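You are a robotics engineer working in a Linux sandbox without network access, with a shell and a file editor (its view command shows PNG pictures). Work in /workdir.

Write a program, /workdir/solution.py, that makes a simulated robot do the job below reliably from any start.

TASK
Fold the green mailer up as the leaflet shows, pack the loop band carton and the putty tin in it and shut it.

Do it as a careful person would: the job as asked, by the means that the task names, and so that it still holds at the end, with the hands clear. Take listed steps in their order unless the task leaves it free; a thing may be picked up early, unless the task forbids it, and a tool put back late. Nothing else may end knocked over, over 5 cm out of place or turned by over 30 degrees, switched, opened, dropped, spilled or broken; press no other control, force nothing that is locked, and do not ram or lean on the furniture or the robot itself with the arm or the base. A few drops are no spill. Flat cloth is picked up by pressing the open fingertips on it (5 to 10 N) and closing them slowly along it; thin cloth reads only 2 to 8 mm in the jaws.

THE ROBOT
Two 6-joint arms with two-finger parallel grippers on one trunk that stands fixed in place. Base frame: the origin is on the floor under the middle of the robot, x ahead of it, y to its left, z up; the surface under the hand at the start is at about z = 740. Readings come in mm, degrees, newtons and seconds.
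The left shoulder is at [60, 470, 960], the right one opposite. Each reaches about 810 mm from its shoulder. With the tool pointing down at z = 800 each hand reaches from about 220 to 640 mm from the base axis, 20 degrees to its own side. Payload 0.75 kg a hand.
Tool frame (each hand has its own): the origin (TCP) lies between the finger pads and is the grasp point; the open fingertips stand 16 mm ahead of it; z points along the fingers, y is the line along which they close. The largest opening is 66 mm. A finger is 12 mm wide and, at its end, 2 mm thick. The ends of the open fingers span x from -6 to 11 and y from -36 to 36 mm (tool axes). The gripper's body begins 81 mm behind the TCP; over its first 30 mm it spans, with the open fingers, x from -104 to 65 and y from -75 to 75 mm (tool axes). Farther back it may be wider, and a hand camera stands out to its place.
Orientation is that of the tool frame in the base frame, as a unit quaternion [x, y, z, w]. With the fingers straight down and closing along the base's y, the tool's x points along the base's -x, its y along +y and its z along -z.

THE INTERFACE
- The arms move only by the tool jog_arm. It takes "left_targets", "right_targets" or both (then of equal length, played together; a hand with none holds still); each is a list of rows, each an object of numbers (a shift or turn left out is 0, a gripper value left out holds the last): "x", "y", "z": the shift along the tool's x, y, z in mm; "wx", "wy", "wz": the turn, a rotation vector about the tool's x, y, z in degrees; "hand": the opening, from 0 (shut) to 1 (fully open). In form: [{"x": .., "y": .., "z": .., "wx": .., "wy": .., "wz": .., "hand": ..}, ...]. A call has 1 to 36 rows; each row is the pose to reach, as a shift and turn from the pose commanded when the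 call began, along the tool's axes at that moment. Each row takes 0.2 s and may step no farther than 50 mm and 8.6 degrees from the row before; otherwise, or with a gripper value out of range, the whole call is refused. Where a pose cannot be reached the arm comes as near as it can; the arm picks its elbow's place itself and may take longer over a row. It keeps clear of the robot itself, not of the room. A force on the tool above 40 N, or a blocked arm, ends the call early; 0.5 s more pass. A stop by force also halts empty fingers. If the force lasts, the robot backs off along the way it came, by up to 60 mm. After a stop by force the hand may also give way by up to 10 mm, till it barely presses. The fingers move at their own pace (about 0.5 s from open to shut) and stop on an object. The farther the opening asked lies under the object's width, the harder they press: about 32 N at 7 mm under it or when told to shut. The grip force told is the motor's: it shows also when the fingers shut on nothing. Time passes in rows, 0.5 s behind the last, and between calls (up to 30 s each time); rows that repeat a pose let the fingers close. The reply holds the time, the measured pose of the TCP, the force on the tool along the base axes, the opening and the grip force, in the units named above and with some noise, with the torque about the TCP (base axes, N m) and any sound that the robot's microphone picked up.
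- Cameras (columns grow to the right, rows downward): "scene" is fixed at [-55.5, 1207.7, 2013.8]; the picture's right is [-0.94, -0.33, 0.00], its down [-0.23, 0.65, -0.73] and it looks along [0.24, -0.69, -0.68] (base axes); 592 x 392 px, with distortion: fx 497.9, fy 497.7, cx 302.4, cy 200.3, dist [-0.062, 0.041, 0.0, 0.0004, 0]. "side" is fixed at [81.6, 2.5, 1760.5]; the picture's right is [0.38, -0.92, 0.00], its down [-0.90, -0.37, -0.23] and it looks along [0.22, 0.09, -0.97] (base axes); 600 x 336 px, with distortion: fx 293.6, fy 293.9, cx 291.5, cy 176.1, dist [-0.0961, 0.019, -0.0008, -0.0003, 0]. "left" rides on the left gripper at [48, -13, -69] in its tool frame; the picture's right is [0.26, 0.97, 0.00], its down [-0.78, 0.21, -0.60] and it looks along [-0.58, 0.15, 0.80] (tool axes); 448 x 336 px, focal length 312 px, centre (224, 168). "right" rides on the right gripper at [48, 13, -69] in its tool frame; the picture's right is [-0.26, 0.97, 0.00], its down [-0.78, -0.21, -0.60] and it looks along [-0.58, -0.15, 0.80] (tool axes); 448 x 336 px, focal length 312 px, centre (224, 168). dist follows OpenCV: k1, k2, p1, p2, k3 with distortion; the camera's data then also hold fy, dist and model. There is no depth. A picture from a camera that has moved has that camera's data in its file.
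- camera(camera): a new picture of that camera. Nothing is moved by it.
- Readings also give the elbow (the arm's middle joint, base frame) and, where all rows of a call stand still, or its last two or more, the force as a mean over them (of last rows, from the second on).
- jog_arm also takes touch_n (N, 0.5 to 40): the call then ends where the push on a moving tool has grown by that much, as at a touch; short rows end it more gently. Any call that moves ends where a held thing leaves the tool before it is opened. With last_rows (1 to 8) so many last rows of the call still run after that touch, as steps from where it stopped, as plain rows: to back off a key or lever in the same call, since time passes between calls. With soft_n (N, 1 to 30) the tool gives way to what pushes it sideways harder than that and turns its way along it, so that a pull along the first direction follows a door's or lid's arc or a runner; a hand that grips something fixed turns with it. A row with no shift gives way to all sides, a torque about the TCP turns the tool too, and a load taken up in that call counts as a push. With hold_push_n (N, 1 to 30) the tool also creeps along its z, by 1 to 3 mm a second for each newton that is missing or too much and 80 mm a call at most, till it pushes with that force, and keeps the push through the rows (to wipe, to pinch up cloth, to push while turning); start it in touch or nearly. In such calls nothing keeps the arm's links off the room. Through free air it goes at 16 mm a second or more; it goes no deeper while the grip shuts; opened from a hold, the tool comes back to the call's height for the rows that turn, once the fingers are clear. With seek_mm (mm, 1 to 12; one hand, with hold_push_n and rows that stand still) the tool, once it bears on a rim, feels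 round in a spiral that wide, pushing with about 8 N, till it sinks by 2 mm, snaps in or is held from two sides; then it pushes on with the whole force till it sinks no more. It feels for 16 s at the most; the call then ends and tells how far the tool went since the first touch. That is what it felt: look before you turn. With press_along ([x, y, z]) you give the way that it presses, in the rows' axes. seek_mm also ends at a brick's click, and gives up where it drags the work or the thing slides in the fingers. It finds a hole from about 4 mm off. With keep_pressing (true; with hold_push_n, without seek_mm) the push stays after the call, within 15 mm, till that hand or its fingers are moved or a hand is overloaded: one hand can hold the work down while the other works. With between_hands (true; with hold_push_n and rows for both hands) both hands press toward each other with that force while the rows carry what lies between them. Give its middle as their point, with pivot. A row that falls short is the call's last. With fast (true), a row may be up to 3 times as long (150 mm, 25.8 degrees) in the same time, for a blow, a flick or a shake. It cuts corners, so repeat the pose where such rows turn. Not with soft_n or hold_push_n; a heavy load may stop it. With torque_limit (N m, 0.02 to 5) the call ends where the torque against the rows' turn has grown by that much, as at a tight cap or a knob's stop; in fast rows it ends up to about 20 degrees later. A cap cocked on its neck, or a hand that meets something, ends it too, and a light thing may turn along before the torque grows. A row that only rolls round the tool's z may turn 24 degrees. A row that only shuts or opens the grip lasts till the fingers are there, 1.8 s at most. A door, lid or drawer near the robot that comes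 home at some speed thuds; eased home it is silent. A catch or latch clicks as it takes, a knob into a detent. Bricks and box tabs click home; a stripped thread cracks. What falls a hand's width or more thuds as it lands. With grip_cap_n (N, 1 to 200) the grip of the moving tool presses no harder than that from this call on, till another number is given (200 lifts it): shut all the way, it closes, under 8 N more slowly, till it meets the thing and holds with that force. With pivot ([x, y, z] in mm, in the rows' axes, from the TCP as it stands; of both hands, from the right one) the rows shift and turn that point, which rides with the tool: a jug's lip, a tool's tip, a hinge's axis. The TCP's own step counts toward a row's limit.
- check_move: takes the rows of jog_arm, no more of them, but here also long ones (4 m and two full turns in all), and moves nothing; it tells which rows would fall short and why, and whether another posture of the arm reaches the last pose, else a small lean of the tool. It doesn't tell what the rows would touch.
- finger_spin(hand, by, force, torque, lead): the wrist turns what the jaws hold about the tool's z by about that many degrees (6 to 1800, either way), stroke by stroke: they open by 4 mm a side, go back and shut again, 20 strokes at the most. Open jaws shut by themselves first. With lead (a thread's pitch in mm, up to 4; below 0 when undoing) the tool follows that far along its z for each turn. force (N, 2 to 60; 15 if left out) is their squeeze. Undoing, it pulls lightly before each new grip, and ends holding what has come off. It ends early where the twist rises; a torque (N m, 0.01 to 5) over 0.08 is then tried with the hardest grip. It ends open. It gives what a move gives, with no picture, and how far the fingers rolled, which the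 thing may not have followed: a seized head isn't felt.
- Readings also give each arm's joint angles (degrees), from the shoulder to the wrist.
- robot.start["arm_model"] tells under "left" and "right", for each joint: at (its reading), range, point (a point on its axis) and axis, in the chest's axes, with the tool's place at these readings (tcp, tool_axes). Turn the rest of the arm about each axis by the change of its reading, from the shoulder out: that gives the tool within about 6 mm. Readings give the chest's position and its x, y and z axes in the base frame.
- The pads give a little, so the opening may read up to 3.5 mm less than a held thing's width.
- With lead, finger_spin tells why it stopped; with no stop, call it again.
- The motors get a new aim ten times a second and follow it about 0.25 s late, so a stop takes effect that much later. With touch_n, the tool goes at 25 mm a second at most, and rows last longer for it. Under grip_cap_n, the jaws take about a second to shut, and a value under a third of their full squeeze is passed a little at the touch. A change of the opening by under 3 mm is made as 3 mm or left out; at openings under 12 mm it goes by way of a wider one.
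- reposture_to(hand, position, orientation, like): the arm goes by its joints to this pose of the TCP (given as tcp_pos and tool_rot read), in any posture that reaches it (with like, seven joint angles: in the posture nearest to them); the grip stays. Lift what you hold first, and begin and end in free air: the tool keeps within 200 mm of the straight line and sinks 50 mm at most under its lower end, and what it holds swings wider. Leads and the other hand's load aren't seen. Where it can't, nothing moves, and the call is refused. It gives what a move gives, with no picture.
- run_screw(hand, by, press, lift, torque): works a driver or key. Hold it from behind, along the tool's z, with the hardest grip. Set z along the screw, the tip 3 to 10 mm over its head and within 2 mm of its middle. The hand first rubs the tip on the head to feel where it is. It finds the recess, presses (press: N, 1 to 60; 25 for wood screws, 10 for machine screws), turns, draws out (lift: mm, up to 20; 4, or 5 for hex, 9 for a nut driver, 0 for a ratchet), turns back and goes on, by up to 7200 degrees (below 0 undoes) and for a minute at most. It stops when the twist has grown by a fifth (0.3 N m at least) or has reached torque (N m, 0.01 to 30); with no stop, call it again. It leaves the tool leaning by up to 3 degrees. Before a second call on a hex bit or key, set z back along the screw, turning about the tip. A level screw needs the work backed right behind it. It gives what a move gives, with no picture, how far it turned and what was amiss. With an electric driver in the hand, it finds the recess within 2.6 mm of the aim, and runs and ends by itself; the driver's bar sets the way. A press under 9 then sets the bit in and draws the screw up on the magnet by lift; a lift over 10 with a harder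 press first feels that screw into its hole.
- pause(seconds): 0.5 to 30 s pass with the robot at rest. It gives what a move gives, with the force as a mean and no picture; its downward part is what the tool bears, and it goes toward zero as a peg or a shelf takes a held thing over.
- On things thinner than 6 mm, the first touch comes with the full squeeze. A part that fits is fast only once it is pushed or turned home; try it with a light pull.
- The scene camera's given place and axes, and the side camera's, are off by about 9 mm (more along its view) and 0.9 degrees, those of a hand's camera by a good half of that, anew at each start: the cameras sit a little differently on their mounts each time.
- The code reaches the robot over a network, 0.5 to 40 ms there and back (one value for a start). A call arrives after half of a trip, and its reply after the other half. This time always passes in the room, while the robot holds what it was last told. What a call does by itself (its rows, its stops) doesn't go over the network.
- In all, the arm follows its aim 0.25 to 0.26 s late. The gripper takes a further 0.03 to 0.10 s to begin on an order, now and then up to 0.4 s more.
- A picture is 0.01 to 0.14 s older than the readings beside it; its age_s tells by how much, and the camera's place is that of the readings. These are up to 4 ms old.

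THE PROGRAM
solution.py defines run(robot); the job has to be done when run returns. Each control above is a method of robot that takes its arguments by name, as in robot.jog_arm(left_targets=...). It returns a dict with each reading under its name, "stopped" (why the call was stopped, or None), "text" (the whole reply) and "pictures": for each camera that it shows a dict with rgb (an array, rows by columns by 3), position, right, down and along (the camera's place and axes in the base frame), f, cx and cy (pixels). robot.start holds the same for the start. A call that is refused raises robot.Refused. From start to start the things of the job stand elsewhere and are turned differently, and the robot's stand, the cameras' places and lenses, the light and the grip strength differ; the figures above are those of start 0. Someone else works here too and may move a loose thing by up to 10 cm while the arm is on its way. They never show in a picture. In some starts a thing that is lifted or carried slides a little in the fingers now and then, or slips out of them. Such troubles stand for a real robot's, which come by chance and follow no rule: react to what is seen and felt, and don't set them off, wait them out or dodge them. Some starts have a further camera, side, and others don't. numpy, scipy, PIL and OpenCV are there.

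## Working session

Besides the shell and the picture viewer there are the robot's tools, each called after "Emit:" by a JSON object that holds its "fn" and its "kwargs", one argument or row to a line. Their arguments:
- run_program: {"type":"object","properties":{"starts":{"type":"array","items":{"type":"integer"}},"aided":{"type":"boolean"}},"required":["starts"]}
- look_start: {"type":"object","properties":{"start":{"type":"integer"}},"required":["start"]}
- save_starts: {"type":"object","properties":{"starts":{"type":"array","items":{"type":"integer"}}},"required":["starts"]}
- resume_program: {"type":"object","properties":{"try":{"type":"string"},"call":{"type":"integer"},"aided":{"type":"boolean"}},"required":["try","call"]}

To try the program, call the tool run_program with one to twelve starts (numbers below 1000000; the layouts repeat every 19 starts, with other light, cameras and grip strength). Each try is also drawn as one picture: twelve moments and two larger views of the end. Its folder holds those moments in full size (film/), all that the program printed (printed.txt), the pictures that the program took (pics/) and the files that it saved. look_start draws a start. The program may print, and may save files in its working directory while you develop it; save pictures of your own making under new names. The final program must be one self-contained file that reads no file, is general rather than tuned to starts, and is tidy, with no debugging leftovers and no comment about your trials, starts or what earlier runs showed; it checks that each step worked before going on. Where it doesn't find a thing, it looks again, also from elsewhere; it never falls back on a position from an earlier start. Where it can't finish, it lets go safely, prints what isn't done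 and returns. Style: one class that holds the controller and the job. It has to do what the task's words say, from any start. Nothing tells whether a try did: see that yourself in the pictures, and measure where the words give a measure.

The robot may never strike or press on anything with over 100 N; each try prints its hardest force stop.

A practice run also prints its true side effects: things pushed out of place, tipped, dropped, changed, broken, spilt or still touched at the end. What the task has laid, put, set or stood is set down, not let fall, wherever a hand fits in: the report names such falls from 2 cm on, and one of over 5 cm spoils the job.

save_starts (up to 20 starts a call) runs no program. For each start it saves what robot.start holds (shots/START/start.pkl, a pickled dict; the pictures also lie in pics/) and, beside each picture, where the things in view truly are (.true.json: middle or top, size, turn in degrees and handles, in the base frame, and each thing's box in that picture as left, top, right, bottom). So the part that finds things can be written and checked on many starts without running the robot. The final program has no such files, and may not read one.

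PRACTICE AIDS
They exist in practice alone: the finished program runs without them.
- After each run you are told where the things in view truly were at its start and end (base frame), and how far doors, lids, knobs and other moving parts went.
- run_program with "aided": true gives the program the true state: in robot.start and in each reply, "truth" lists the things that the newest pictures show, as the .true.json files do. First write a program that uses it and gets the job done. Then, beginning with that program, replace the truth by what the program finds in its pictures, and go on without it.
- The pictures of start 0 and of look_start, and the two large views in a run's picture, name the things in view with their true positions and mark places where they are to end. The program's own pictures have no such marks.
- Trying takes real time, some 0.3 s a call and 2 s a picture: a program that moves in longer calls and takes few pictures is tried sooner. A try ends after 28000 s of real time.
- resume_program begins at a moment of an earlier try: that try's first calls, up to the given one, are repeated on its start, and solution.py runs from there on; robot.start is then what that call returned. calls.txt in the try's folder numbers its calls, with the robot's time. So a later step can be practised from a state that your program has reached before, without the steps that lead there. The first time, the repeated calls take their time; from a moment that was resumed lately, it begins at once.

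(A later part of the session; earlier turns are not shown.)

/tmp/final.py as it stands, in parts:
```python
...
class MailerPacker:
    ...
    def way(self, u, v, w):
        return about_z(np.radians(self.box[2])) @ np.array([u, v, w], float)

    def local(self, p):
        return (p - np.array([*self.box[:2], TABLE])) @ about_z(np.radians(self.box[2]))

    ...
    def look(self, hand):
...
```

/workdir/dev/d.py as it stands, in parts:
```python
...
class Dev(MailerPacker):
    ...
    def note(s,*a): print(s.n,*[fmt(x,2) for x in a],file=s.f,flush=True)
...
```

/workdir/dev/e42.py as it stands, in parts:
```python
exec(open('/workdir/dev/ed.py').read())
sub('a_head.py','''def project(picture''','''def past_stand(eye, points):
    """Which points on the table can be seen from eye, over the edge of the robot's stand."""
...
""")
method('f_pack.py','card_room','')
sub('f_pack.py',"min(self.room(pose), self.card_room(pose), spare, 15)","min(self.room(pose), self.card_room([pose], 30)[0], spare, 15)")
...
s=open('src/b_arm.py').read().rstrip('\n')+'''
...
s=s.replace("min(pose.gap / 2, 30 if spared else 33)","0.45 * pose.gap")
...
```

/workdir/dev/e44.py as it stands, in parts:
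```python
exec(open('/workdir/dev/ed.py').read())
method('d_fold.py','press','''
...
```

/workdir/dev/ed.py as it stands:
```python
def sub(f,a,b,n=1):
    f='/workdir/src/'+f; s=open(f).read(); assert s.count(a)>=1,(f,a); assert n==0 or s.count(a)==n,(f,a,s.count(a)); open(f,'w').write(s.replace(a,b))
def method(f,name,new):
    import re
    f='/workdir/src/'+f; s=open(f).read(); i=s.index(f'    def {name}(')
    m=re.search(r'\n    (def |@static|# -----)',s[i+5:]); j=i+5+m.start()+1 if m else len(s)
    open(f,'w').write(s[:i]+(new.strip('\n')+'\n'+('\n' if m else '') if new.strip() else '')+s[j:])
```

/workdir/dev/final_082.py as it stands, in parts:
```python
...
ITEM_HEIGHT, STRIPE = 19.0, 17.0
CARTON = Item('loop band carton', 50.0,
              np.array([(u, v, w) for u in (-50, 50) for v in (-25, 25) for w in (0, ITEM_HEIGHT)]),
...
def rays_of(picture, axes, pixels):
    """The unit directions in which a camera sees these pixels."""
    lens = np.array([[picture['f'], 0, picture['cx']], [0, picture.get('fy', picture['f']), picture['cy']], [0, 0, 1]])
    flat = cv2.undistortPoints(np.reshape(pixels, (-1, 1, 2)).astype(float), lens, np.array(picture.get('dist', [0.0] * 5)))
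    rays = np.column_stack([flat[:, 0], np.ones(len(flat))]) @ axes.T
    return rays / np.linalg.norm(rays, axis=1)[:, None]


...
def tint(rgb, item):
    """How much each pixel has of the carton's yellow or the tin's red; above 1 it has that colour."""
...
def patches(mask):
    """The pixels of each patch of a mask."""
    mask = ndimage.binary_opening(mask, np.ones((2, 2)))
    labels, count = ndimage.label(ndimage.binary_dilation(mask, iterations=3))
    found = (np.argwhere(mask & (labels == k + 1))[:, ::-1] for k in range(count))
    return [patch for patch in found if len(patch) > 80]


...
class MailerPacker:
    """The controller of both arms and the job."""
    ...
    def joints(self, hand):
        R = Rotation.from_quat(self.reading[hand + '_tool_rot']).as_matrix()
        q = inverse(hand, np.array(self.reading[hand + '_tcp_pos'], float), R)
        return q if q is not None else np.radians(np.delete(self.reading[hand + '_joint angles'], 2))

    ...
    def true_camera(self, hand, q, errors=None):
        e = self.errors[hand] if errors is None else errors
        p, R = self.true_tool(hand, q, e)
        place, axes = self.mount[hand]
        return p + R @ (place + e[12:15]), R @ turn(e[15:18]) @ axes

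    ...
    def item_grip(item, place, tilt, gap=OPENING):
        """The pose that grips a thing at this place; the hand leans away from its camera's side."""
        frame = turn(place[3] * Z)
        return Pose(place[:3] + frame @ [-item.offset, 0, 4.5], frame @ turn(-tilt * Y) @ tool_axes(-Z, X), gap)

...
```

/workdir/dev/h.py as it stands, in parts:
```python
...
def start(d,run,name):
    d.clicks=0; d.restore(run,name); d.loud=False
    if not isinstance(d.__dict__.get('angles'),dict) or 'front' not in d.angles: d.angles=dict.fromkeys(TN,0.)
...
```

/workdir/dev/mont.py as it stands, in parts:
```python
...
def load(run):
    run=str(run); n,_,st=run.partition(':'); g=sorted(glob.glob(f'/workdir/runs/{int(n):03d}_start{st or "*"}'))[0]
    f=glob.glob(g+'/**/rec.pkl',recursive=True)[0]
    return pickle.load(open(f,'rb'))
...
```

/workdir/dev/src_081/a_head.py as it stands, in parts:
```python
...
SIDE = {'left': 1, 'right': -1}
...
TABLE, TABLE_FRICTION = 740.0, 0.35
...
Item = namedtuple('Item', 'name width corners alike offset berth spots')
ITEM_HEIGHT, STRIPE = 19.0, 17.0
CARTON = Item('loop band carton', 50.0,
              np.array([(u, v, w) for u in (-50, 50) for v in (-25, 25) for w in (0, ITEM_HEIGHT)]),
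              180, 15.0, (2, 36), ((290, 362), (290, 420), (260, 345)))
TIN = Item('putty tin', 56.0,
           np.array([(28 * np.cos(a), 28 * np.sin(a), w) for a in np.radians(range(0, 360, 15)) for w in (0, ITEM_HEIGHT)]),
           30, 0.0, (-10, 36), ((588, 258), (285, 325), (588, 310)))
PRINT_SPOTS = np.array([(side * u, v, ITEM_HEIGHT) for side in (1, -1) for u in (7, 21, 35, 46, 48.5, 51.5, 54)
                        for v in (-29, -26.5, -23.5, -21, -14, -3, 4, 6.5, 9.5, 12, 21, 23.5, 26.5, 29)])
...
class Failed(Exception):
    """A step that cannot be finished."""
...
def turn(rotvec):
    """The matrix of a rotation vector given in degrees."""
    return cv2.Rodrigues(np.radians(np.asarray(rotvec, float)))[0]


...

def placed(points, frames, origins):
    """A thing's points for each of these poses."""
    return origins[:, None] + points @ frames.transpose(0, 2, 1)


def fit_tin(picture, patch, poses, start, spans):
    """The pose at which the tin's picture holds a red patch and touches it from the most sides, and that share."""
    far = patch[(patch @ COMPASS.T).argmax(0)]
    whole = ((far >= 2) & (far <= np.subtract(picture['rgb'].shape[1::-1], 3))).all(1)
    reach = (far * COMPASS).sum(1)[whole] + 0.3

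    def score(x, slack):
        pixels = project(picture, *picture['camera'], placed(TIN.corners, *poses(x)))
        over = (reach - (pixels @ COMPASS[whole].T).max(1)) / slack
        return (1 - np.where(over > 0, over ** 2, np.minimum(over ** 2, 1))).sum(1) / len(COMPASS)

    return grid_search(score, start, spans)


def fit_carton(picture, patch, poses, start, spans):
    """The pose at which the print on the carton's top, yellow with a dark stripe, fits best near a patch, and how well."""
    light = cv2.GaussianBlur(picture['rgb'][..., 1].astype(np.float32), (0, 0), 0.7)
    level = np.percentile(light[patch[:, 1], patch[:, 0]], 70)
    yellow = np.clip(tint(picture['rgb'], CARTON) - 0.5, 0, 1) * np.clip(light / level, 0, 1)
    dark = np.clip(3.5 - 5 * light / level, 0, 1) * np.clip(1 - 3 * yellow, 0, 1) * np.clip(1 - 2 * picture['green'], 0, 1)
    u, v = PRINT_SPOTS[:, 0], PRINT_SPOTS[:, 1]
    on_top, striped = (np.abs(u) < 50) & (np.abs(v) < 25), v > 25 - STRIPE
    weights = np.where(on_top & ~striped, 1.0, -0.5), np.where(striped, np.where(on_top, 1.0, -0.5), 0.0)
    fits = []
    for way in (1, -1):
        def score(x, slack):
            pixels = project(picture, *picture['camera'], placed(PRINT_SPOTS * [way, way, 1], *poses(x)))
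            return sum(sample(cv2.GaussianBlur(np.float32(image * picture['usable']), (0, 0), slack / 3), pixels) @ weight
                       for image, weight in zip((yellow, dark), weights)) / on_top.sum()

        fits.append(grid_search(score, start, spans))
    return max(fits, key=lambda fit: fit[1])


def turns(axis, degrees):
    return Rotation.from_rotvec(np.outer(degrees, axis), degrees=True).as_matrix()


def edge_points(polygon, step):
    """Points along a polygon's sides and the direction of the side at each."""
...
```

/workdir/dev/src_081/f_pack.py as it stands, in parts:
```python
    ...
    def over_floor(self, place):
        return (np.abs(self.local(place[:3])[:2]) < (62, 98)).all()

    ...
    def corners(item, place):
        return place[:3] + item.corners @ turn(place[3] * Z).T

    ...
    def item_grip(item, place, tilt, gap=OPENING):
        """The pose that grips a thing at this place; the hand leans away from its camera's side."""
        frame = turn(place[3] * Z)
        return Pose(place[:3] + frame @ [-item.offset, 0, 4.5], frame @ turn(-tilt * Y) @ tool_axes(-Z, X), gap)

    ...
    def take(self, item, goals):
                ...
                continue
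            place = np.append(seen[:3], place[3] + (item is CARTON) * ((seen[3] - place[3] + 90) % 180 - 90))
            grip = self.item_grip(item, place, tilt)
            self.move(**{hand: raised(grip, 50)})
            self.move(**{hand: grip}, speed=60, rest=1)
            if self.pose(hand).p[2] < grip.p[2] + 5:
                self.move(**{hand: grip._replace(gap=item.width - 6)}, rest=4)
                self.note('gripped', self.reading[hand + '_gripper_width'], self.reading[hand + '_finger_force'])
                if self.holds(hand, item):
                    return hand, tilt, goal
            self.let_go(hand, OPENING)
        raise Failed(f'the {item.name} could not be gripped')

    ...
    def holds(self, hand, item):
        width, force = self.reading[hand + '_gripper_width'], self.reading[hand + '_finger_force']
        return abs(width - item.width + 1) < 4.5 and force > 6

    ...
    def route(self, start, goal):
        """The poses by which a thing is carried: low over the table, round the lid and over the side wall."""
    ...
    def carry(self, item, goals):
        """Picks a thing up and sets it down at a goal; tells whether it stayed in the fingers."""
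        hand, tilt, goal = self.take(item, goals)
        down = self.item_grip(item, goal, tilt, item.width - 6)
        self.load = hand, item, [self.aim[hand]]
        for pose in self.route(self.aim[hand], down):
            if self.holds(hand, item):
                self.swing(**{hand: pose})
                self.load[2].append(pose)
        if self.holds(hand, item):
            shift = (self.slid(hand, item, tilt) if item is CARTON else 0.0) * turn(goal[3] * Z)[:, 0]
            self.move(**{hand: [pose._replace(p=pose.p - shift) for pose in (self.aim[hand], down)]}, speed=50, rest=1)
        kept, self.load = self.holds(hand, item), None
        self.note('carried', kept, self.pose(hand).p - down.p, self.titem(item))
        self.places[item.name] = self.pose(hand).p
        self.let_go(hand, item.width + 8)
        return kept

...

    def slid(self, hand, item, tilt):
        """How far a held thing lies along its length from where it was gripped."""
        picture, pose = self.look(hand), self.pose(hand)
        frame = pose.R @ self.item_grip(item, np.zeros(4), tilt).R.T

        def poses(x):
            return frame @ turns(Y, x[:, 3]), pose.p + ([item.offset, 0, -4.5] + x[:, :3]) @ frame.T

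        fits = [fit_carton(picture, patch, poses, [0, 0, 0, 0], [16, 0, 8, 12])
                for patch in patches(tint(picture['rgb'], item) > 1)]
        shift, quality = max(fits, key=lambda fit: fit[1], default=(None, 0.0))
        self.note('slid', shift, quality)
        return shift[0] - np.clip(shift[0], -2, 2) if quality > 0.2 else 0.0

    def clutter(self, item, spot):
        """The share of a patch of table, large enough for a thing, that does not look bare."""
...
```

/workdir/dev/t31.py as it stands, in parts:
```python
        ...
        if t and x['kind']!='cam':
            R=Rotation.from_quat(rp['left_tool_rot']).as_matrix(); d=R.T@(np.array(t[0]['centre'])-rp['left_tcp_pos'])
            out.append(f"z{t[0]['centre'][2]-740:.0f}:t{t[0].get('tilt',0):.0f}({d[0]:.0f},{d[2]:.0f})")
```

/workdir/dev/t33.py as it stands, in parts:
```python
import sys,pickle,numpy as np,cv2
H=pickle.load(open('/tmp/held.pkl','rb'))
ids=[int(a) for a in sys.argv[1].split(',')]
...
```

View /workdir/dev/a.png

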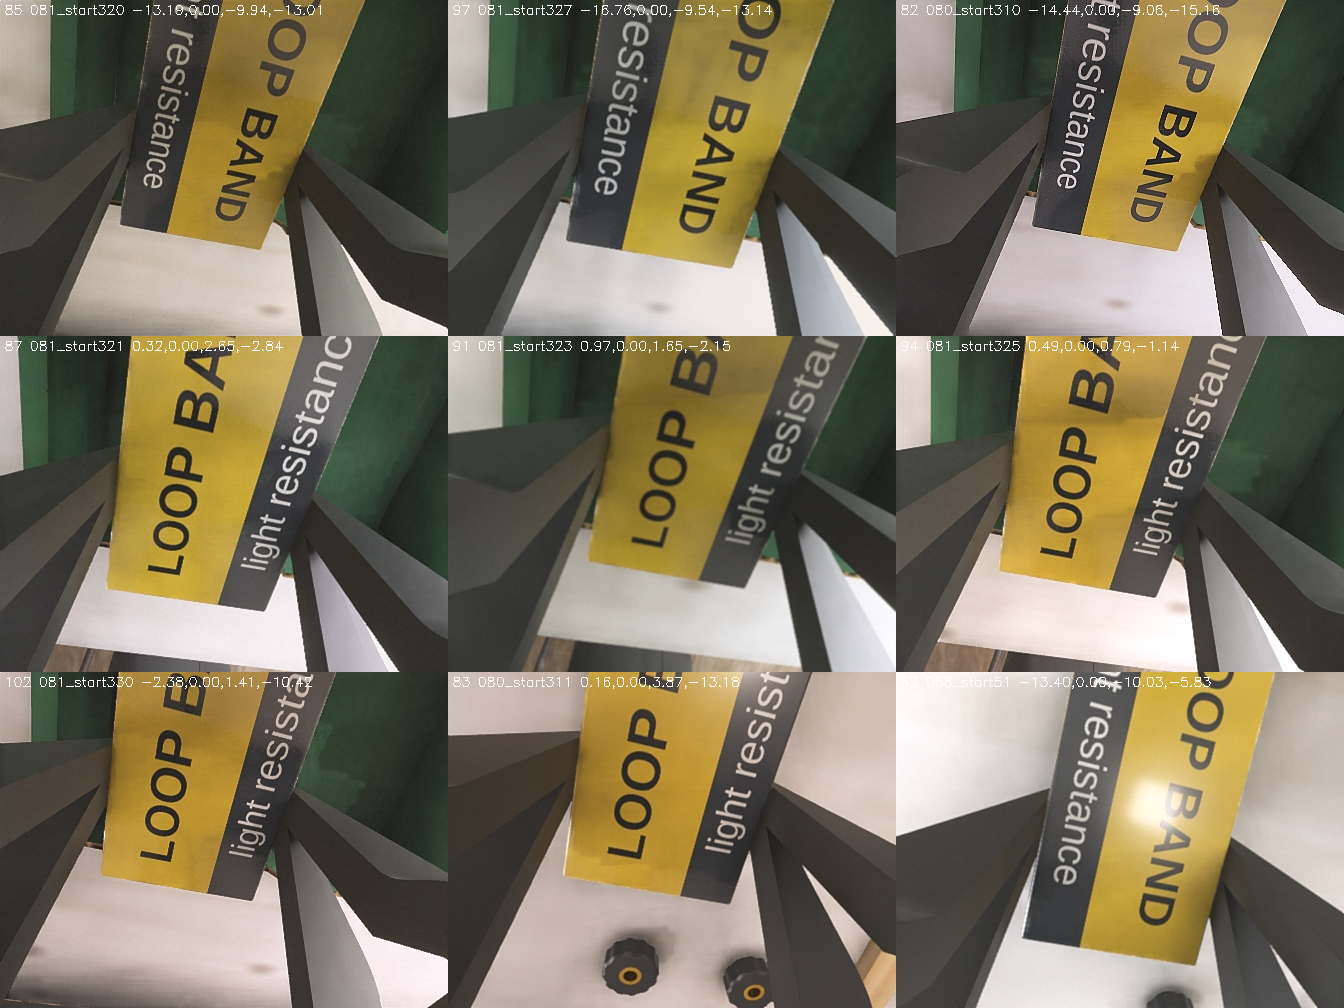

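```bash
cd /workdir; cat > dev/t34.py <<'EOF'
import sys,pickle,numpy as np,cv2
sys.path.insert(0,'/workdir')
import importlib.util
spec=importlib.util.spec_from_file_location('S','/workdir/dev/final_082.py'); S=importlib.util.module_from_spec(spec); spec.loader.exec_module(S)
from scipy.spatial.transform import Rotation
H=pickle.load(open('/tmp/held.pkl','rb'))
out=[]
for i,h in enumerate(H):
    m=S.MailerPacker.__new__(S.MailerPacker); m.errors=h['errors']; m.mount=h['mount']; m.reading=h['state']; hand=h['cam']
    pose=m.pose(hand); q=m.joints(hand); pic=dict(h['pic']); eye,axes=m.true_camera(hand,q)
    tilt=min((0,10,16),key=lambda t:abs(np.degrees(np.arccos(-pose.R[2,2]))-t))
    item=S.CARTON
    frame=pose.R@m.item_grip(item,np.zeros(4),tilt).R.T
    top=pose.p+frame@[item.offset,0,S.ITEM_HEIGHT-4.5]
    pixels=max(S.patches(S.tint(pic['rgb'],item)>1),key=len)
    rays=S.rays_of(pic,axes,pixels)@frame; start=(eye-top)@frame
    sp=start-rays*start[2]/rays[:,2:]
    u0=np.percentile(sp[np.abs(sp[:,1])<25,0],0.5)
    near=sp[(sp[:,0]>u0+2)&(sp[:,0]<u0+8)]; w=np.percentile(near[:,1],99)-np.percentile(near[:,1],1)
    far=sp[(sp[:,0]>u0+50)&(sp[:,0]<u0+56)]; w2=np.percentile(far[:,1],99)-np.percentile(far[:,1],1) if len(far) else 0
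    t=[y for y in h['reply'].get('truth',[]) if y['name']=='loop band carton']
    tr=''
    if t:
        st=h['state']; R=Rotation.from_quat(st['left_tool_rot']).as_matrix()@m.item_grip(item,np.zeros(4),tilt).R.T
        d=R.T@(np.array(t[0]['centre'])-st['left_tcp_pos']); tr=f"true({d[0]:.0f},{d[2]:.0f}) t{t[0].get('tilt',0):.0f}"
    out.append(f"{i}:{h['tag'][0]} T{tilt} s{u0+50:.1f} w{w:.1f}/{w2:.1f} {tr}")
for k in range(0,len(out),3): print(' | '.join(o.ljust(44) for o in out[k:k+3]))
EOF
python3 dev/t34.py
```

```text
0:p T16 s0.4 w34.0/32.5 true(27,-11) t0      | 1:a T16 s-0.6 w33.9/31.9 true(22,-12) t0     | 2:a T16 s-0.1 w33.6/32.2 true(23,-11) t0    
3:p T16 s-3.1 w34.9/33.1 true(19,-7) t1      | 4:a T16 s2.7 w31.8/32.1 true(24,-12) t0      | 5:p T10 s1.2 w32.2/33.1 true(19,-10) t0     
6:p T10 s1.0 w32.7/32.4 true(23,-11) t3      | 7:a T16 s1.3 w32.4/32.5 true(23,-13) t0      | 8:p T10 s-0.4 w33.1/33.2 true(15,-6) t0     
9:a T16 s-0.1 w32.5/32.6 true(22,-10) t1     | 10:a T10 s3.8 w31.9/32.2 true(23,-11) t0     | 11:a T16 s2.4 w31.4/32.1 true(24,-10) t0    
12:a T16 s1.0 w32.8/33.2 true(24,-9) t0      | 13:a T16 s1.4 w32.3/32.4 true(23,-7) t0      | 14:p T10 s-0.8 w34.6/35.0 true(22,-11) t12  
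15:a T16 s-2.2 w33.5/34.0 true(20,-7) t0     | 16:p T10 s-0.6 w33.6/34.1 true(20,-9) t0     | 17:a T16 s-0.2 w32.2/32.2 true(21,-10) t1   
18:p T10 s0.3 w32.3/33.3 true(18,-9) t1      | 19:a T16 s-1.4 w35.7/30.9 true(22,-15) t13   | 20:p T10 s-2.3 w32.8/33.5 true(19,-7) t1    
21:a T16 s2.0 w32.3/32.9 true(24,-5) t0      | 22:a T16 s0.7 w32.6/33.0 true(23,-8) t0      | 23:p T10 s1.0 w32.8/33.4 true(21,-11) t0    
24:a T16 s1.4 w31.7/32.4 true(23,-8) t0      | 25:p T10 s-2.6 w33.1/33.7 true(17,-10) t1    | 26:a T16 s-0.3 w32.9/33.3 true(23,-4) t0    
27:a T16 s-0.8 w35.6/31.1 true(23,-15) t12   | 28:p T10 s2.6 w31.8/32.2 true(18,-10) t0     | 29:p T0 s1.1 w32.1/33.2 true(21,-15) t0     
30:a T16 s0.4 w32.1/32.6 true(22,-8) t0      | 31:p T10 s-0.1 w32.8/34.0 true(21,-10) t0    | 32:a T16 s1.3 w32.6/32.2 true(24,-6) t3     
33:p T0 s1.6 w32.1/33.1 true(18,-11) t0      | 34:p T10 s2.2 w32.2/32.7 true(22,-12) t0     | 35:a T16 s2.8 w32.0/32.6 true(25,-8) t0     
36:p T0 s0.6 w32.9/33.6 true(18,-10) t0      | 37:a T16 s2.3 w32.7/33.2 true(24,-9) t0      | 38:p T10 s-0.3 w33.5/33.8 true(19,-9) t1    
39:p T10 s-0.1 w32.6/33.7 true(21,-8) t0     | 40:a T16 s3.7 w31.3/31.9 true(25,-10) t0     | 41:p T10 s1.6 w32.3/32.2 true(22,-14) t3    
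42:a T16 s2.2 w32.2/32.8 true(24,-9) t0      | 43:p T10 s1.7 w32.5/33.6 true(21,-7) t0      | 44:a T16 s1.5 w32.0/32.5 true(23,-7) t0     
45:p T10 s1.1 w32.1/33.1 true(26,-12) t0     | 46:a T16 s-0.4 w32.3/32.7 true(22,-11) t0    | 47:p T10 s1.7 w32.2/32.8 true(19,-10) t0    
48:p T10 s2.0 w32.3/32.2 true(23,-12) t2     | 49:a T16 s1.8 w32.2/32.7 true(24,-8) t0      | 50:p T10 s1.2 w32.6/33.0 true(21,-11) t0    
51:p T0 s1.5 w32.5/33.2 true(16,-11) t0      | 52:a T16 s1.5 w32.9/33.5 true(24,-9) t0      | 53:p T10 s0.5 w32.9/33.1 true(20,-9) t0     
54:a T16 s2.1 w32.3/32.3 true(25,-7) t1      | 55:p T10 s-0.3 w34.3/35.1 true(22,-12) t12   | 56:a T16 s2.1 w32.6/33.1 true(23,-9) t0     
57:p T10 s2.1 w32.7/33.1 true(21,-11) t1     | 58:a T16 s2.8 w32.8/32.9 true(24,-11) t0     | 59:p T10 s3.1 w32.6/33.5 true(19,-7) t0     
60:a T16 s1.6 w32.2/32.4 true(22,-11) t0     | 61:p T10 s0.9 w31.9/32.7 true(18,-10) t0     | 62:a T16 s-1.7 w35.6/31.1 true(22,-15) t14  
63:p T10 s0.6 w32.2/33.1 true(17,-8) t1      | 64:p T10 s-0.2 w31.9/33.4 true(22,-9) t1     | 65:p T10 s0.9 w32.1/33.0 true(21,-9) t0     
66:a T16 s2.7 w32.3/32.8 true(25,-10) t0     | 67:p T10 s1.6 w32.5/31.6 true(22,-11) t4     | 68:p T10 s0.2 w32.5/32.8 true(21,-8) t1     
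69:a T16 s1.1 w32.3/32.8 true(24,-8) t0      | 70:p T10 s0.5 w31.9/32.5 true(20,-14) t1     | 71:a T16 s2.1 w32.3/32.8 true(25,-5) t0     
72:p T10 s4.0 w31.8/32.5 true(24,-15) t1     | 73:a T16 s1.8 w32.2/32.4 true(24,-11) t0     | 74:p T10 s1.4 w32.9/33.6 true(19,-9) t0     
75:p T10 s0.6 w32.5/33.0 true(21,-11) t0     | 76:a T16 s0.0 w32.6/33.1 true(23,-8) t0      | 77:a T16 s1.3 w32.1/32.3 true(22,-11) t1    
78:p T10 s2.3 w32.5/33.3 true(20,-10) t0     | 79:p T10 s1.2 w32.6/33.1 true(23,-8) t0      | 80:a T16 s1.5 w31.6/32.1 true(23,-8) t0     
81:p T10 s-0.0 w32.6/33.5 true(23,-10) t0    | 82:p T10 s1.5 w31.8/32.4 true(18,-12) t0     | 83:a T16 s2.4 w32.4/31.8 true(24,-10) t0    
84:p T10 s-0.1 w32.5/32.7 true(18,-9) t1     | 85:p T10 s2.1 w32.0/32.8 true(22,-8) t0      | 86:a T16 s1.1 w31.9/32.2 true(22,-9) t0     
87:p T10 s0.2 w32.9/33.1 true(20,-12) t1     | 88:a T16 s0.5 w32.4/32.8 true(23,-5) t0      | 89:p T10 s1.2 w32.4/33.0 true(23,-12) t0    
90:a T16 s-0.2 w32.1/32.7 true(22,-11) t0    | 91:p T10 s1.2 w32.7/33.4 true(19,-9) t0      | 92:p T10 s0.1 w32.6/32.8 true(21,-11) t0    
93:a T16 s1.8 w31.7/32.1 true(24,-10) t0     | 94:p T10 s1.3 w32.6/33.0 true(21,-11) t0     | 95:a T0 s1.1 w32.4/32.7 true(18,-10) t0     
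96:p T10 s1.0 w32.8/33.5 true(19,-9) t0      | 97:p T10 s0.2 w33.5/31.8 true(21,-12) t7     | 98:a T16 s1.4 w32.0/32.5 true(23,-7) t0     
99:p T10 s1.2 w32.0/33.2 true(23,-11) t1     | 100:p T10 s-0.0 w32.8/33.4 true(19,-10) t1   | 101:a T16 s1.9 w32.2/32.4 true(24,-10) t0   
102:p T10 s1.4 w32.6/32.7 true(20,-9) t0     | 103:a T16 s-0.8 w32.9/33.3 true(22,-3) t0    | 104:p T10 s0.8 w32.8/33.5 true(26,-11) t0   
```

```bash
cd /workdir; grep -l "carried False" runs/*/log.txt | while read f; do echo $f; grep -B3 -A3 "carried False" $f | cut -c1-170; done | head -60
```

```text
runs/066_start5/log.txt
69 peek 361.53,-233.87,740.00,0.00 0.81 grip 363.68,-234.55,740.00,0.00 16 588.00,-258.00,740.00,330.00 T 369,-231,749 y46 t0
72 gripped 53.70 27.80
75 aside r 389,-96,32 e -104.3,-35.1,1.4 F -1,-2,-1 g50  stopped in row 6 (right hand): the held thing left the tool; the commanded pose is now the measured one @325,42,7
76 carried False 2.65,-3.77,26.74 T 445,-220,749 y29 t0
81 look putty tin 437.75,-222.99,740.00,0.00 0.70 T 445,-220,749 y29 t0
83 clutter {(588, np.float64(-258.0)): np.float64(0.0)}
85 look putty tin 439.47,-223.66,740.00,0.00 0.72 T 445,-220,749 y29 t0
runs/081_start326/log.txt
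77 peek 244.15,-264.32,740.00,0.00 0.91 grip 245.52,-263.98,740.00,150.00 16 588.00,-258.00,740.00,60.00 T 238,-265,749 y-142 t0
80 gripped 54.10 16.00
83 aside r -177,-250,32 e -1.9,-1.1,-0.7 F -3,-2,-2 g50  stopped in row 7 (right hand): the held thing left the tool; the commanded pose is now the measured one @319,31,7
84 carried False -343.64,-6.26,27.41 T 236,-267,749 y-144 t0
89 look putty tin 243.18,-265.48,740.00,0.00 0.74 T 236,-267,749 y-144 t0
91 clutter {(588, np.float64(-258.0)): np.float64(0.0)}
93 look putty tin 243.66,-265.05,740.00,0.00 0.74 T 236,-267,749 y-144 t0
--
353 peek 590.50,-258.98,740.00,0.00 0.81 grip 592.09,-258.68,740.00,0.00 10 386.20,-31.92,743.00,-1.41 T 585,-261,749 y126 t0
356 gripped 54.30 15.90
361 packed r -10,-275,40 e 70.0,12.9,0.2 F -3,-2,-3 g50  stopped in row 5 (right hand): the held thing left the tool; the commanded pose is now the measured one @390,2,74
362 carried False -4.17,-238.66,31.95 T 524,-258,749 y122 t0
368 LOC 397,5,-1 d 1.5,2.2,-0.5 sh 0.72 
371 look putty tin 531.60,-256.67,740.00,0.00 0.92 T 524,-258,749 y122 t0
371 packed 112.66,-286.14,0.00 168.64,-230.16,19.00
```

```bash
cd /workdir; cat > /tmp/e.py <<'EOF'
exec(open('dev/ed.py').read())
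method('f_pack.py','slid','''    def slid(self, hand, item, tilt):
        """How far a held carton lies along its length from where it should, judged by the end that the hand sees."""
        if item is not CARTON:
            return 0.0
        picture, pose = self.look(hand), self.pose(hand)
        (eye, axes), seen = picture['camera'], patches(tint(picture['rgb'], item) > 1)
        if not seen:
            return np.inf
        frame = pose.R @ self.item_grip(item, np.zeros(4), tilt).R.T
        eye = (eye - pose.p) @ frame - [item.offset, 0, ITEM_HEIGHT - GRIP_HEIGHT]
        rays = rays_of(picture, axes, max(seen, key=len)) @ frame
        shift = np.percentile(eye[0] - rays[:, 0] * eye[2] / rays[:, 2], 0.5) - item.corners[:, 0].min() - 1
        self.note('slid', shift)
        return shift
''')
method('f_pack.py','route','''    def route(self, hand, goal):
        """The poses by which a thing is carried: low over the table, round the lid and over the side wall."""
        def at(pose, height, aside=-np.inf):
            outward = SIDE[hand] * max(aside - SIDE[hand] * self.local(pose.p)[1], 0)
            return pose._replace(p=np.append(pose.p[:2], TABLE + height) + self.way(0, outward, 0))

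        start = self.aim[hand]
        if self.angles['back'] < 30:
            return [at(start, 32), at(goal, 32)]
        if self.over_floor(start.p):
            return [at(start, 88), at(goal, 88)]
        return [at(start, 32), at(start, 36, 275), at(goal, 40, 275), at(goal, 88, 175), at(goal, 88)]
''')
sub('f_pack.py','self.route(self.aim[hand], down)','self.route(hand, down)')
sub('f_pack.py','''            shift = (self.slid(hand, item, tilt) if item is CARTON else 0.0) * turn(goal[3] * Z)[:, 0]
''','''            slid = self.slid(hand, item, tilt)
            if abs(slid) > 14:
                raise Failed(f'the {item.name} has slid in the fingers')
            shift = (slid - np.clip(slid, -2, 2)) * turn(goal[3] * Z)[:, 0]
''')
sub('f_pack.py','''                if self.holds(hand, item):
                    return hand, tilt, goal''','''                if self.holds(hand, item) and abs(self.slid(hand, item, tilt)) < 8:
                    return hand, tilt, goal''')
sub('f_pack.py','[-item.offset, 0, 4.5]','[-item.offset, 0, GRIP_HEIGHT]')
sub('a_head.py','ITEM_HEIGHT, STRIPE = 19.0, 17.0','ITEM_HEIGHT, GRIP_HEIGHT, STRIPE = 19.0, 4.5, 17.0')
EOF
python3 /tmp/e.py; grep -n "fit_carton\|fit_tin\|turns(" src/*.py | grep -v "^src/a_head.py.*def"; cat dev/fake.py; grep -n "def retreat" -A28 src/*.py
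```

```text
src/f_pack.py:15:                fitter, spin = (fit_carton, 90) if item is CARTON else (fit_tin, 0)
src/f_pack.py:16:                fit = fitter(picture, patch, lambda x: (turns(Z, x[:, 3]), x[:, :3]), [*spot[:2], floor, 0], [28, 28, 0, spin])
# smoke test of solution.py on a kinematic stand-in (world follows the controller's belief): python3 dev/fake.py START
import sys,os,pickle,glob,json,time
os.makedirs('/tmp/fake',exist_ok=True); os.chdir('/tmp/fake')
G={}; exec(compile(open('/workdir/solution.py').read(),'solution.py','exec'),G); globals().update({k:v for k,v in G.items() if not k.startswith('__')})
_pry=MailerPacker.pry; MailerPacker.pry=lambda s,*a:_pry(s,*a) or True
K=int(sys.argv[1]); Item.__hash__=lambda s:hash(s.name)
class Fake:
    class Refused(Exception): pass
    def __init__(s):
        s.start=pickle.load(open(f'/workdir/shots/{K}/start.pkl','rb')); s.r={k:v for k,v in s.start.items() if k!='pictures'}; s.n=0; s.t=0; s.pics=0
        T={}
        for f in glob.glob(f'/workdir/shots/{K}/pics/*.true.json'):
            j=json.load(open(f))
            for x in (j['things'] if isinstance(j,dict) else j): T.setdefault(x['name'],x)
        m=T['green mailer']; s.box=np.array([*m['centre'][:2],m['yaw']+90.]); s.items={i:np.array([*T[i.name]['centre'][:2],740,T[i.name]['yaw']],float) for i in(CARTON,TIN)}
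        s.cmd={h:(np.array(s.r[h+'_tcp_pos'],float),Rotation.from_quat(s.r[h+'_tool_rot']).as_matrix()) for h in HANDS}; s.held={}; s.mount={}
        for h in HANDS:
            c,A=camera_pose(s.start['pictures'][h]); p,R=s.cmd[h]; s.mount[h]=R.T@(c-p),R.T@A
    def me(s):
        f=sys._getframe()
        while not isinstance(f.f_locals.get('self'),MailerPacker): f=f.f_back
        return f.f_locals['self']
    def reply(s,text='',pics={}):
        s.n+=1; me=s.me()
        for h in HANDS:
            p,R=s.cmd[h]; q=inverse(h,p,R); a=me.aim[h]
            w=me.loads(h,q,(0,0,0))[0]; p,R=forward(h,q-np.radians(JOINT_BIAS+JOINT_SAG*w))[:2]
            s.r[h+'_tcp_pos']=p.tolist(); s.r[h+'_tool_rot']=Rotation.from_matrix(R).as_quat().tolist()
            if h in s.held:
                i,d,dy=s.held[h]; s.items[i]=np.append(p+R@d,np.degrees(np.arctan2(R[1,1],R[0,1]))+dy)
        return dict(s.r,text=text,stopped=None,pictures=pics,t=s.t)
    def jog_arm(s,left_targets=None,right_targets=None,**k):
        for h,rows in zip(HANDS,(left_targets,right_targets)):
            if not rows: continue
            assert len(rows)<=36; a=np.zeros(6)
            for r in rows:
                b=np.array([r[c] for c in('x','y','z','wx','wy','wz')])
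                assert np.linalg.norm(b[:3]-a[:3])<50 and np.linalg.norm(rotvec(turn(a[3:]).T@turn(b[3:])))<8.6,('row too long',b-a); a=b
            p,R=s.cmd[h]; p,R=s.cmd[h]=p+R@a[:3],R@turn(a[3:]); g=r['hand']*66; s.r[h+'_finger_force']=30.*(g<1); n=len(rows)
            if h in s.held and g>s.held[h][0].width: i=s.held.pop(h)[0]; s.items[i][2]=743 if abs(s.items[i][1])<120 else 740
            for i,x in s.items.items():
                if g<i.width and np.linalg.norm(x[:3]-p)<40 and h not in s.held: s.held[h]=i,R.T@(x[:3]-p),x[3]-np.degrees(np.arctan2(R[1,1],R[0,1]))
            if h in s.held: g=s.held[h][0].width-1; s.r[h+'_finger_force']=20.
            s.r[h+'_gripper_width']=max(g,1.5)
        s.t+=0.2*n+0.5
        return s.reply('click, click')
    def reposture_to(s,hand,position,orientation): s.cmd[hand]=np.array(position),Rotation.from_quat(orientation).as_matrix(); return s.reply()
    def pause(s,seconds): s.t+=seconds; return s.reply()
    def camera(s,camera):
        pic=dict(s.start['pictures'][camera]); me=s.me(); s.pics+=1
        if camera in HANDS:
            p,R=np.array(s.r[camera+'_tcp_pos']),Rotation.from_quat(s.r[camera+'_tool_rot']).as_matrix(); c,A=s.mount[camera]; cam=p+R@c,R@A
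            if me.box is not None and len(me.sightings)>10 and 'right' in me.clear_view: s.box=me.box.copy()
            im=np.full((336,448,3),(200,195,195),np.uint8); B=about_z(-np.radians(s.box[2]))
            uv=np.stack(np.meshgrid(np.arange(448),np.arange(336)),-1).reshape(-1,2)
            dep,gr=cast(shaped(me.angles),B@(cam[0]-[*s.box[:2],740]),rays_of(pic,B@cam[1],uv))
            im[np.isfinite(dep).reshape(336,448)]=(170,130,80); im[gr.reshape(336,448)]=(45,105,60)
            for i,x in s.items.items():
                P=me.corners(i,x)
                if ((P-cam[0])@cam[1][:,2]).min()>5: cv2.fillConvexPoly(im,cv2.convexHull(np.int32(project(pic,*cam,P)*8)),(200,160,30) if i is CARTON else (200,60,50),shift=3)
                if i is CARTON and ((P-cam[0])@cam[1][:,2]).min()>5: cv2.fillConvexPoly(im,cv2.convexHull(np.int32(project(pic,*cam,x[:3]+np.array([(u,v,19) for u in(-50,50) for v in(8,25)])@turn(x[3]*Z).T)*8)),(50,50,60),shift=3)
            g=s.r[camera+'_gripper_width']
            for sg in(1,-1):
                P=np.array([(-1.05,33,16),(8.91,33,16),(8.91,34.67,16),(14.49,45.26,-10),(-9.67,35.24,-10),(-15,38,-35),(18,52,-35)])+[0,g/2-33,0]
                cv2.fillConvexPoly(im,cv2.convexHull(np.int32(project(pic,c,A,P*[1,sg,1])*8)),(50,50,50),shift=3)
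            pic['rgb']=cv2.GaussianBlur(im,(0,0),0.7)
        return s.reply(pics={camera:pic})
t=time.time(); f=Fake(); G['run'](f); print('calls',f.n,'pics',f.pics,'sim s',round(f.t),'cpu',round(time.time()-t))
if os.path.exists('log.txt'): print(''.join(l[:170]+'\n' for l in open('log.txt').read().split('\n')[-int(sys.argv[2]) if len(sys.argv)>2 else 0:] if 'heard' not in l and 'click, click' not in l))
src/d_fold.py:143:    def retreat(self):
src/d_fold.py-144-        """Sets down what is carried, lets go of the card, draws the hands out and parks them."""
src/d_fold.py-145-        for hand in HANDS:
src/d_fold.py-146-            self.anchor(hand)
src/d_fold.py-147-        if self.load:
src/d_fold.py-148-            self.put_back()
src/d_fold.py-149-        for hand in HANDS:
src/d_fold.py-150-            here = self.aim[hand]
src/d_fold.py-151-            if self.box is not None and here.p[2] < TABLE + 260 and abs(here.p[1]) < 300:
src/d_fold.py-152-                self.move(**{hand: here._replace(gap=20.0 if self.pinches(hand) else None)}, rest=3)
src/d_fold.py-153-                self.withdraw(**{hand: 90})
src/d_fold.py-154-        self.park()
src/d_fold.py-155-
src/d_fold.py-156-    # ---------------------------------------------------------------- the steps of the leaflet
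src/d_fold.py-157-
src/d_fold.py-158-    def shift_mailer(self, goal):
src/d_fold.py-159-        """Slides the mailer with two fingers on its floor; the one that has farther to go presses harder."""
src/d_fold.py-160-        u, v, slope, heading = (52, 88, 68, -22) if self.angles['back'] < 30 else (-25, 82, 52, 8)
src/d_fold.py-161-        poses = {hand: self.finger(hand, (u, v * SIDE[hand], CARD), slope, heading) for hand in HANDS}
src/d_fold.py-162-        ways = {hand: [*goal[:2], TABLE] + turn(goal[2] * Z) @ self.local(pose.p) - pose.p for hand, pose in poses.items()}
src/d_fold.py-163-        longest = max(map(np.linalg.norm, ways.values()))
src/d_fold.py-164-        forces = {hand: 5 + (7 * np.linalg.norm(way) + 5 * max(-way[0], 0)) / longest for hand, way in ways.items()}
src/d_fold.py-165-        self.swing(**{hand: raised(pose, 80) for hand, pose in poses.items()})
src/d_fold.py-166-        self.press(**{hand: pose._replace(push=-forces[hand] * Z) for hand, pose in poses.items()})
src/d_fold.py-167-        self.slide(goal)
src/d_fold.py-168-        self.let_up(HANDS, 60)
src/d_fold.py-169-
src/d_fold.py-170-    def raise_back(self):
src/d_fold.py-171-        """Takes the lid by a wing and with it bends the back wall far over, so that it stays upright."""
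```

```bash
cd /workdir; cat > /tmp/e.py <<'EOF'
exec(open('dev/ed.py').read())
sub('f_pack.py','''                fit = fitter(picture, patch, lambda x: (turns(Z, x[:, 3]), x[:, :3]), [*spot[:2], floor, 0], [28, 28, 0, spin])
''','''                fit = fitter(picture, patch, [*spot[:2], floor, 0], [28, 28, 0, spin])
''')
sub('a_head.py','''def placed(points, frames, origins):
    """A thing's points for each of these poses."""
    return origins[:, None] + points @ frames.transpose(0, 2, 1)
''','''def placed(points, places):
    """A thing's points for each of these places (x, y, z, heading)."""
    frames = Rotation.from_rotvec(np.outer(places[:, 3], Z), degrees=True).as_matrix()
    return places[:, None, :3] + points @ frames.transpose(0, 2, 1)
''')
sub('a_head.py','def fit_tin(picture, patch, poses, start, spans):\n    """The pose at','def fit_tin(picture, patch, start, spans):\n    """The place at')
sub('a_head.py','def fit_carton(picture, patch, poses, start, spans):\n    """The pose at','def fit_carton(picture, patch, start, spans):\n    """The place at')
sub('a_head.py','placed(TIN.corners, *poses(x))','placed(TIN.corners, x)')
sub('a_head.py','placed(PRINT_SPOTS * [way, way, 1], *poses(x))','placed(PRINT_SPOTS * [way, way, 1], x)')
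sub('a_head.py','''def turns(axis, degrees):
    return Rotation.from_rotvec(np.outer(degrees, axis), degrees=True).as_matrix()


''','')
EOF
python3 /tmp/e.py; cat dev/go.sh; sh dev/go.sh; grep -n "def park" -B1 -A12 src/*.py | head -50; ls runs/081_start320/; python3 -c "
import pickle; s=pickle.load(open('/workdir/runs/081_start320/snap_left.pkl','rb')); print(s.keys()); print(s['angles'], s['box'], s['places'])"
```

```text
#!/bin/sh
# dev/go.sh [RUN SNAP] [STOP]
cd /workdir
if [ $# -ge 2 ]; then echo "RESUME=('$1','$2'); STOP='$3'"; else echo "RESUME=None; STOP='$1'"; fi > dev/cfg.py
sh dev/mk2.sh dev/h.py dev/job.py dev/cfg.py
src/c_calib.py-138-
src/c_calib.py:139:    def park_pose(self, hand):
src/c_calib.py-140-        return Pose(np.array([340.0, 400.0 * SIDE[hand], 980.0]), tool_axes(-Z, -X), OPENING)
src/c_calib.py-141-
src/c_calib.py:142:    def park(self):
src/c_calib.py-143-        self.swing(**{hand: self.park_pose(hand) for hand in HANDS})
src/c_calib.py-144-
src/c_calib.py-145-    def survey(self):
src/c_calib.py-146-        """Finds the blank and, by looking at it from many sides, the errors of arms and cameras."""
src/c_calib.py-147-        for hand in HANDS:
src/c_calib.py-148-            self.anchor(hand)
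src/c_calib.py-149-        for attempt in range(4):
src/c_calib.py-150-            self.errors, self.sightings, self.clear_view = {hand: np.zeros(18) for hand in HANDS}, [], {}
src/c_calib.py-151-            self.aim = {hand: self.pose(hand) for hand in HANDS}
src/c_calib.py-152-            views = []
src/c_calib.py-153-            for hand in HANDS if attempt else ():
src/c_calib.py-154-                self.travel(hand, self.view_pose(hand, np.array([360.0, 60 * SIDE[hand], TABLE]), 420, 0, 0, 0))
calls.txt
film
film.png
log.txt
pics
printed.txt
rec.pkl
snap_aside.pkl
snap_back.pkl
snap_cal.pkl
snap_ears.pkl
snap_end.pkl
snap_front.pkl
snap_left.pkl
snap_packed.pkl
snap_right.pkl
snap_shut.pkl
solution.py
dict_keys(['n', 'tag', 'loud', 'tbox', 'command', 'drift', 'aim', 'errors', 'mount', 'clear_view', 'sightings', 'box', 'places', 'packed', 'load', 'clicks', 'angles', 'hide', 'off'])
{'front': np.float64(88.26719023149168), 'back': np.float64(88.85015790047287), 'lid': np.float64(1.1402606720644723), 'flap': 0.0, 'left front ear': np.float64(89.98258345228346), 'left back ear': np.float64(90.0), 'left wall': np.float64(92.05995774144873), 'left rim': np.float64(88.08700381289253), 'left lining': np.float64(92.0174234533046), 'left wing': np.float64(-3.6112757474938615), 'right front ear': np.float64(89.73511453359191), 'right back ear': np.float64(90.0), 'right wall': np.float64(88.69418700885313), 'right rim': np.float64(88.26252247613958), 'right lining': np.float64(92.0), 'right wing': 0.0} [404.19286959   2.8415157   -1.0190701 ] {'loop band carton': array([236.49905145, 360.91250789, 740.        ,  -4.875     ]), 'putty tin': array([ 591.32733958, -258.70172688,  740.        ,    0.        ])}
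```

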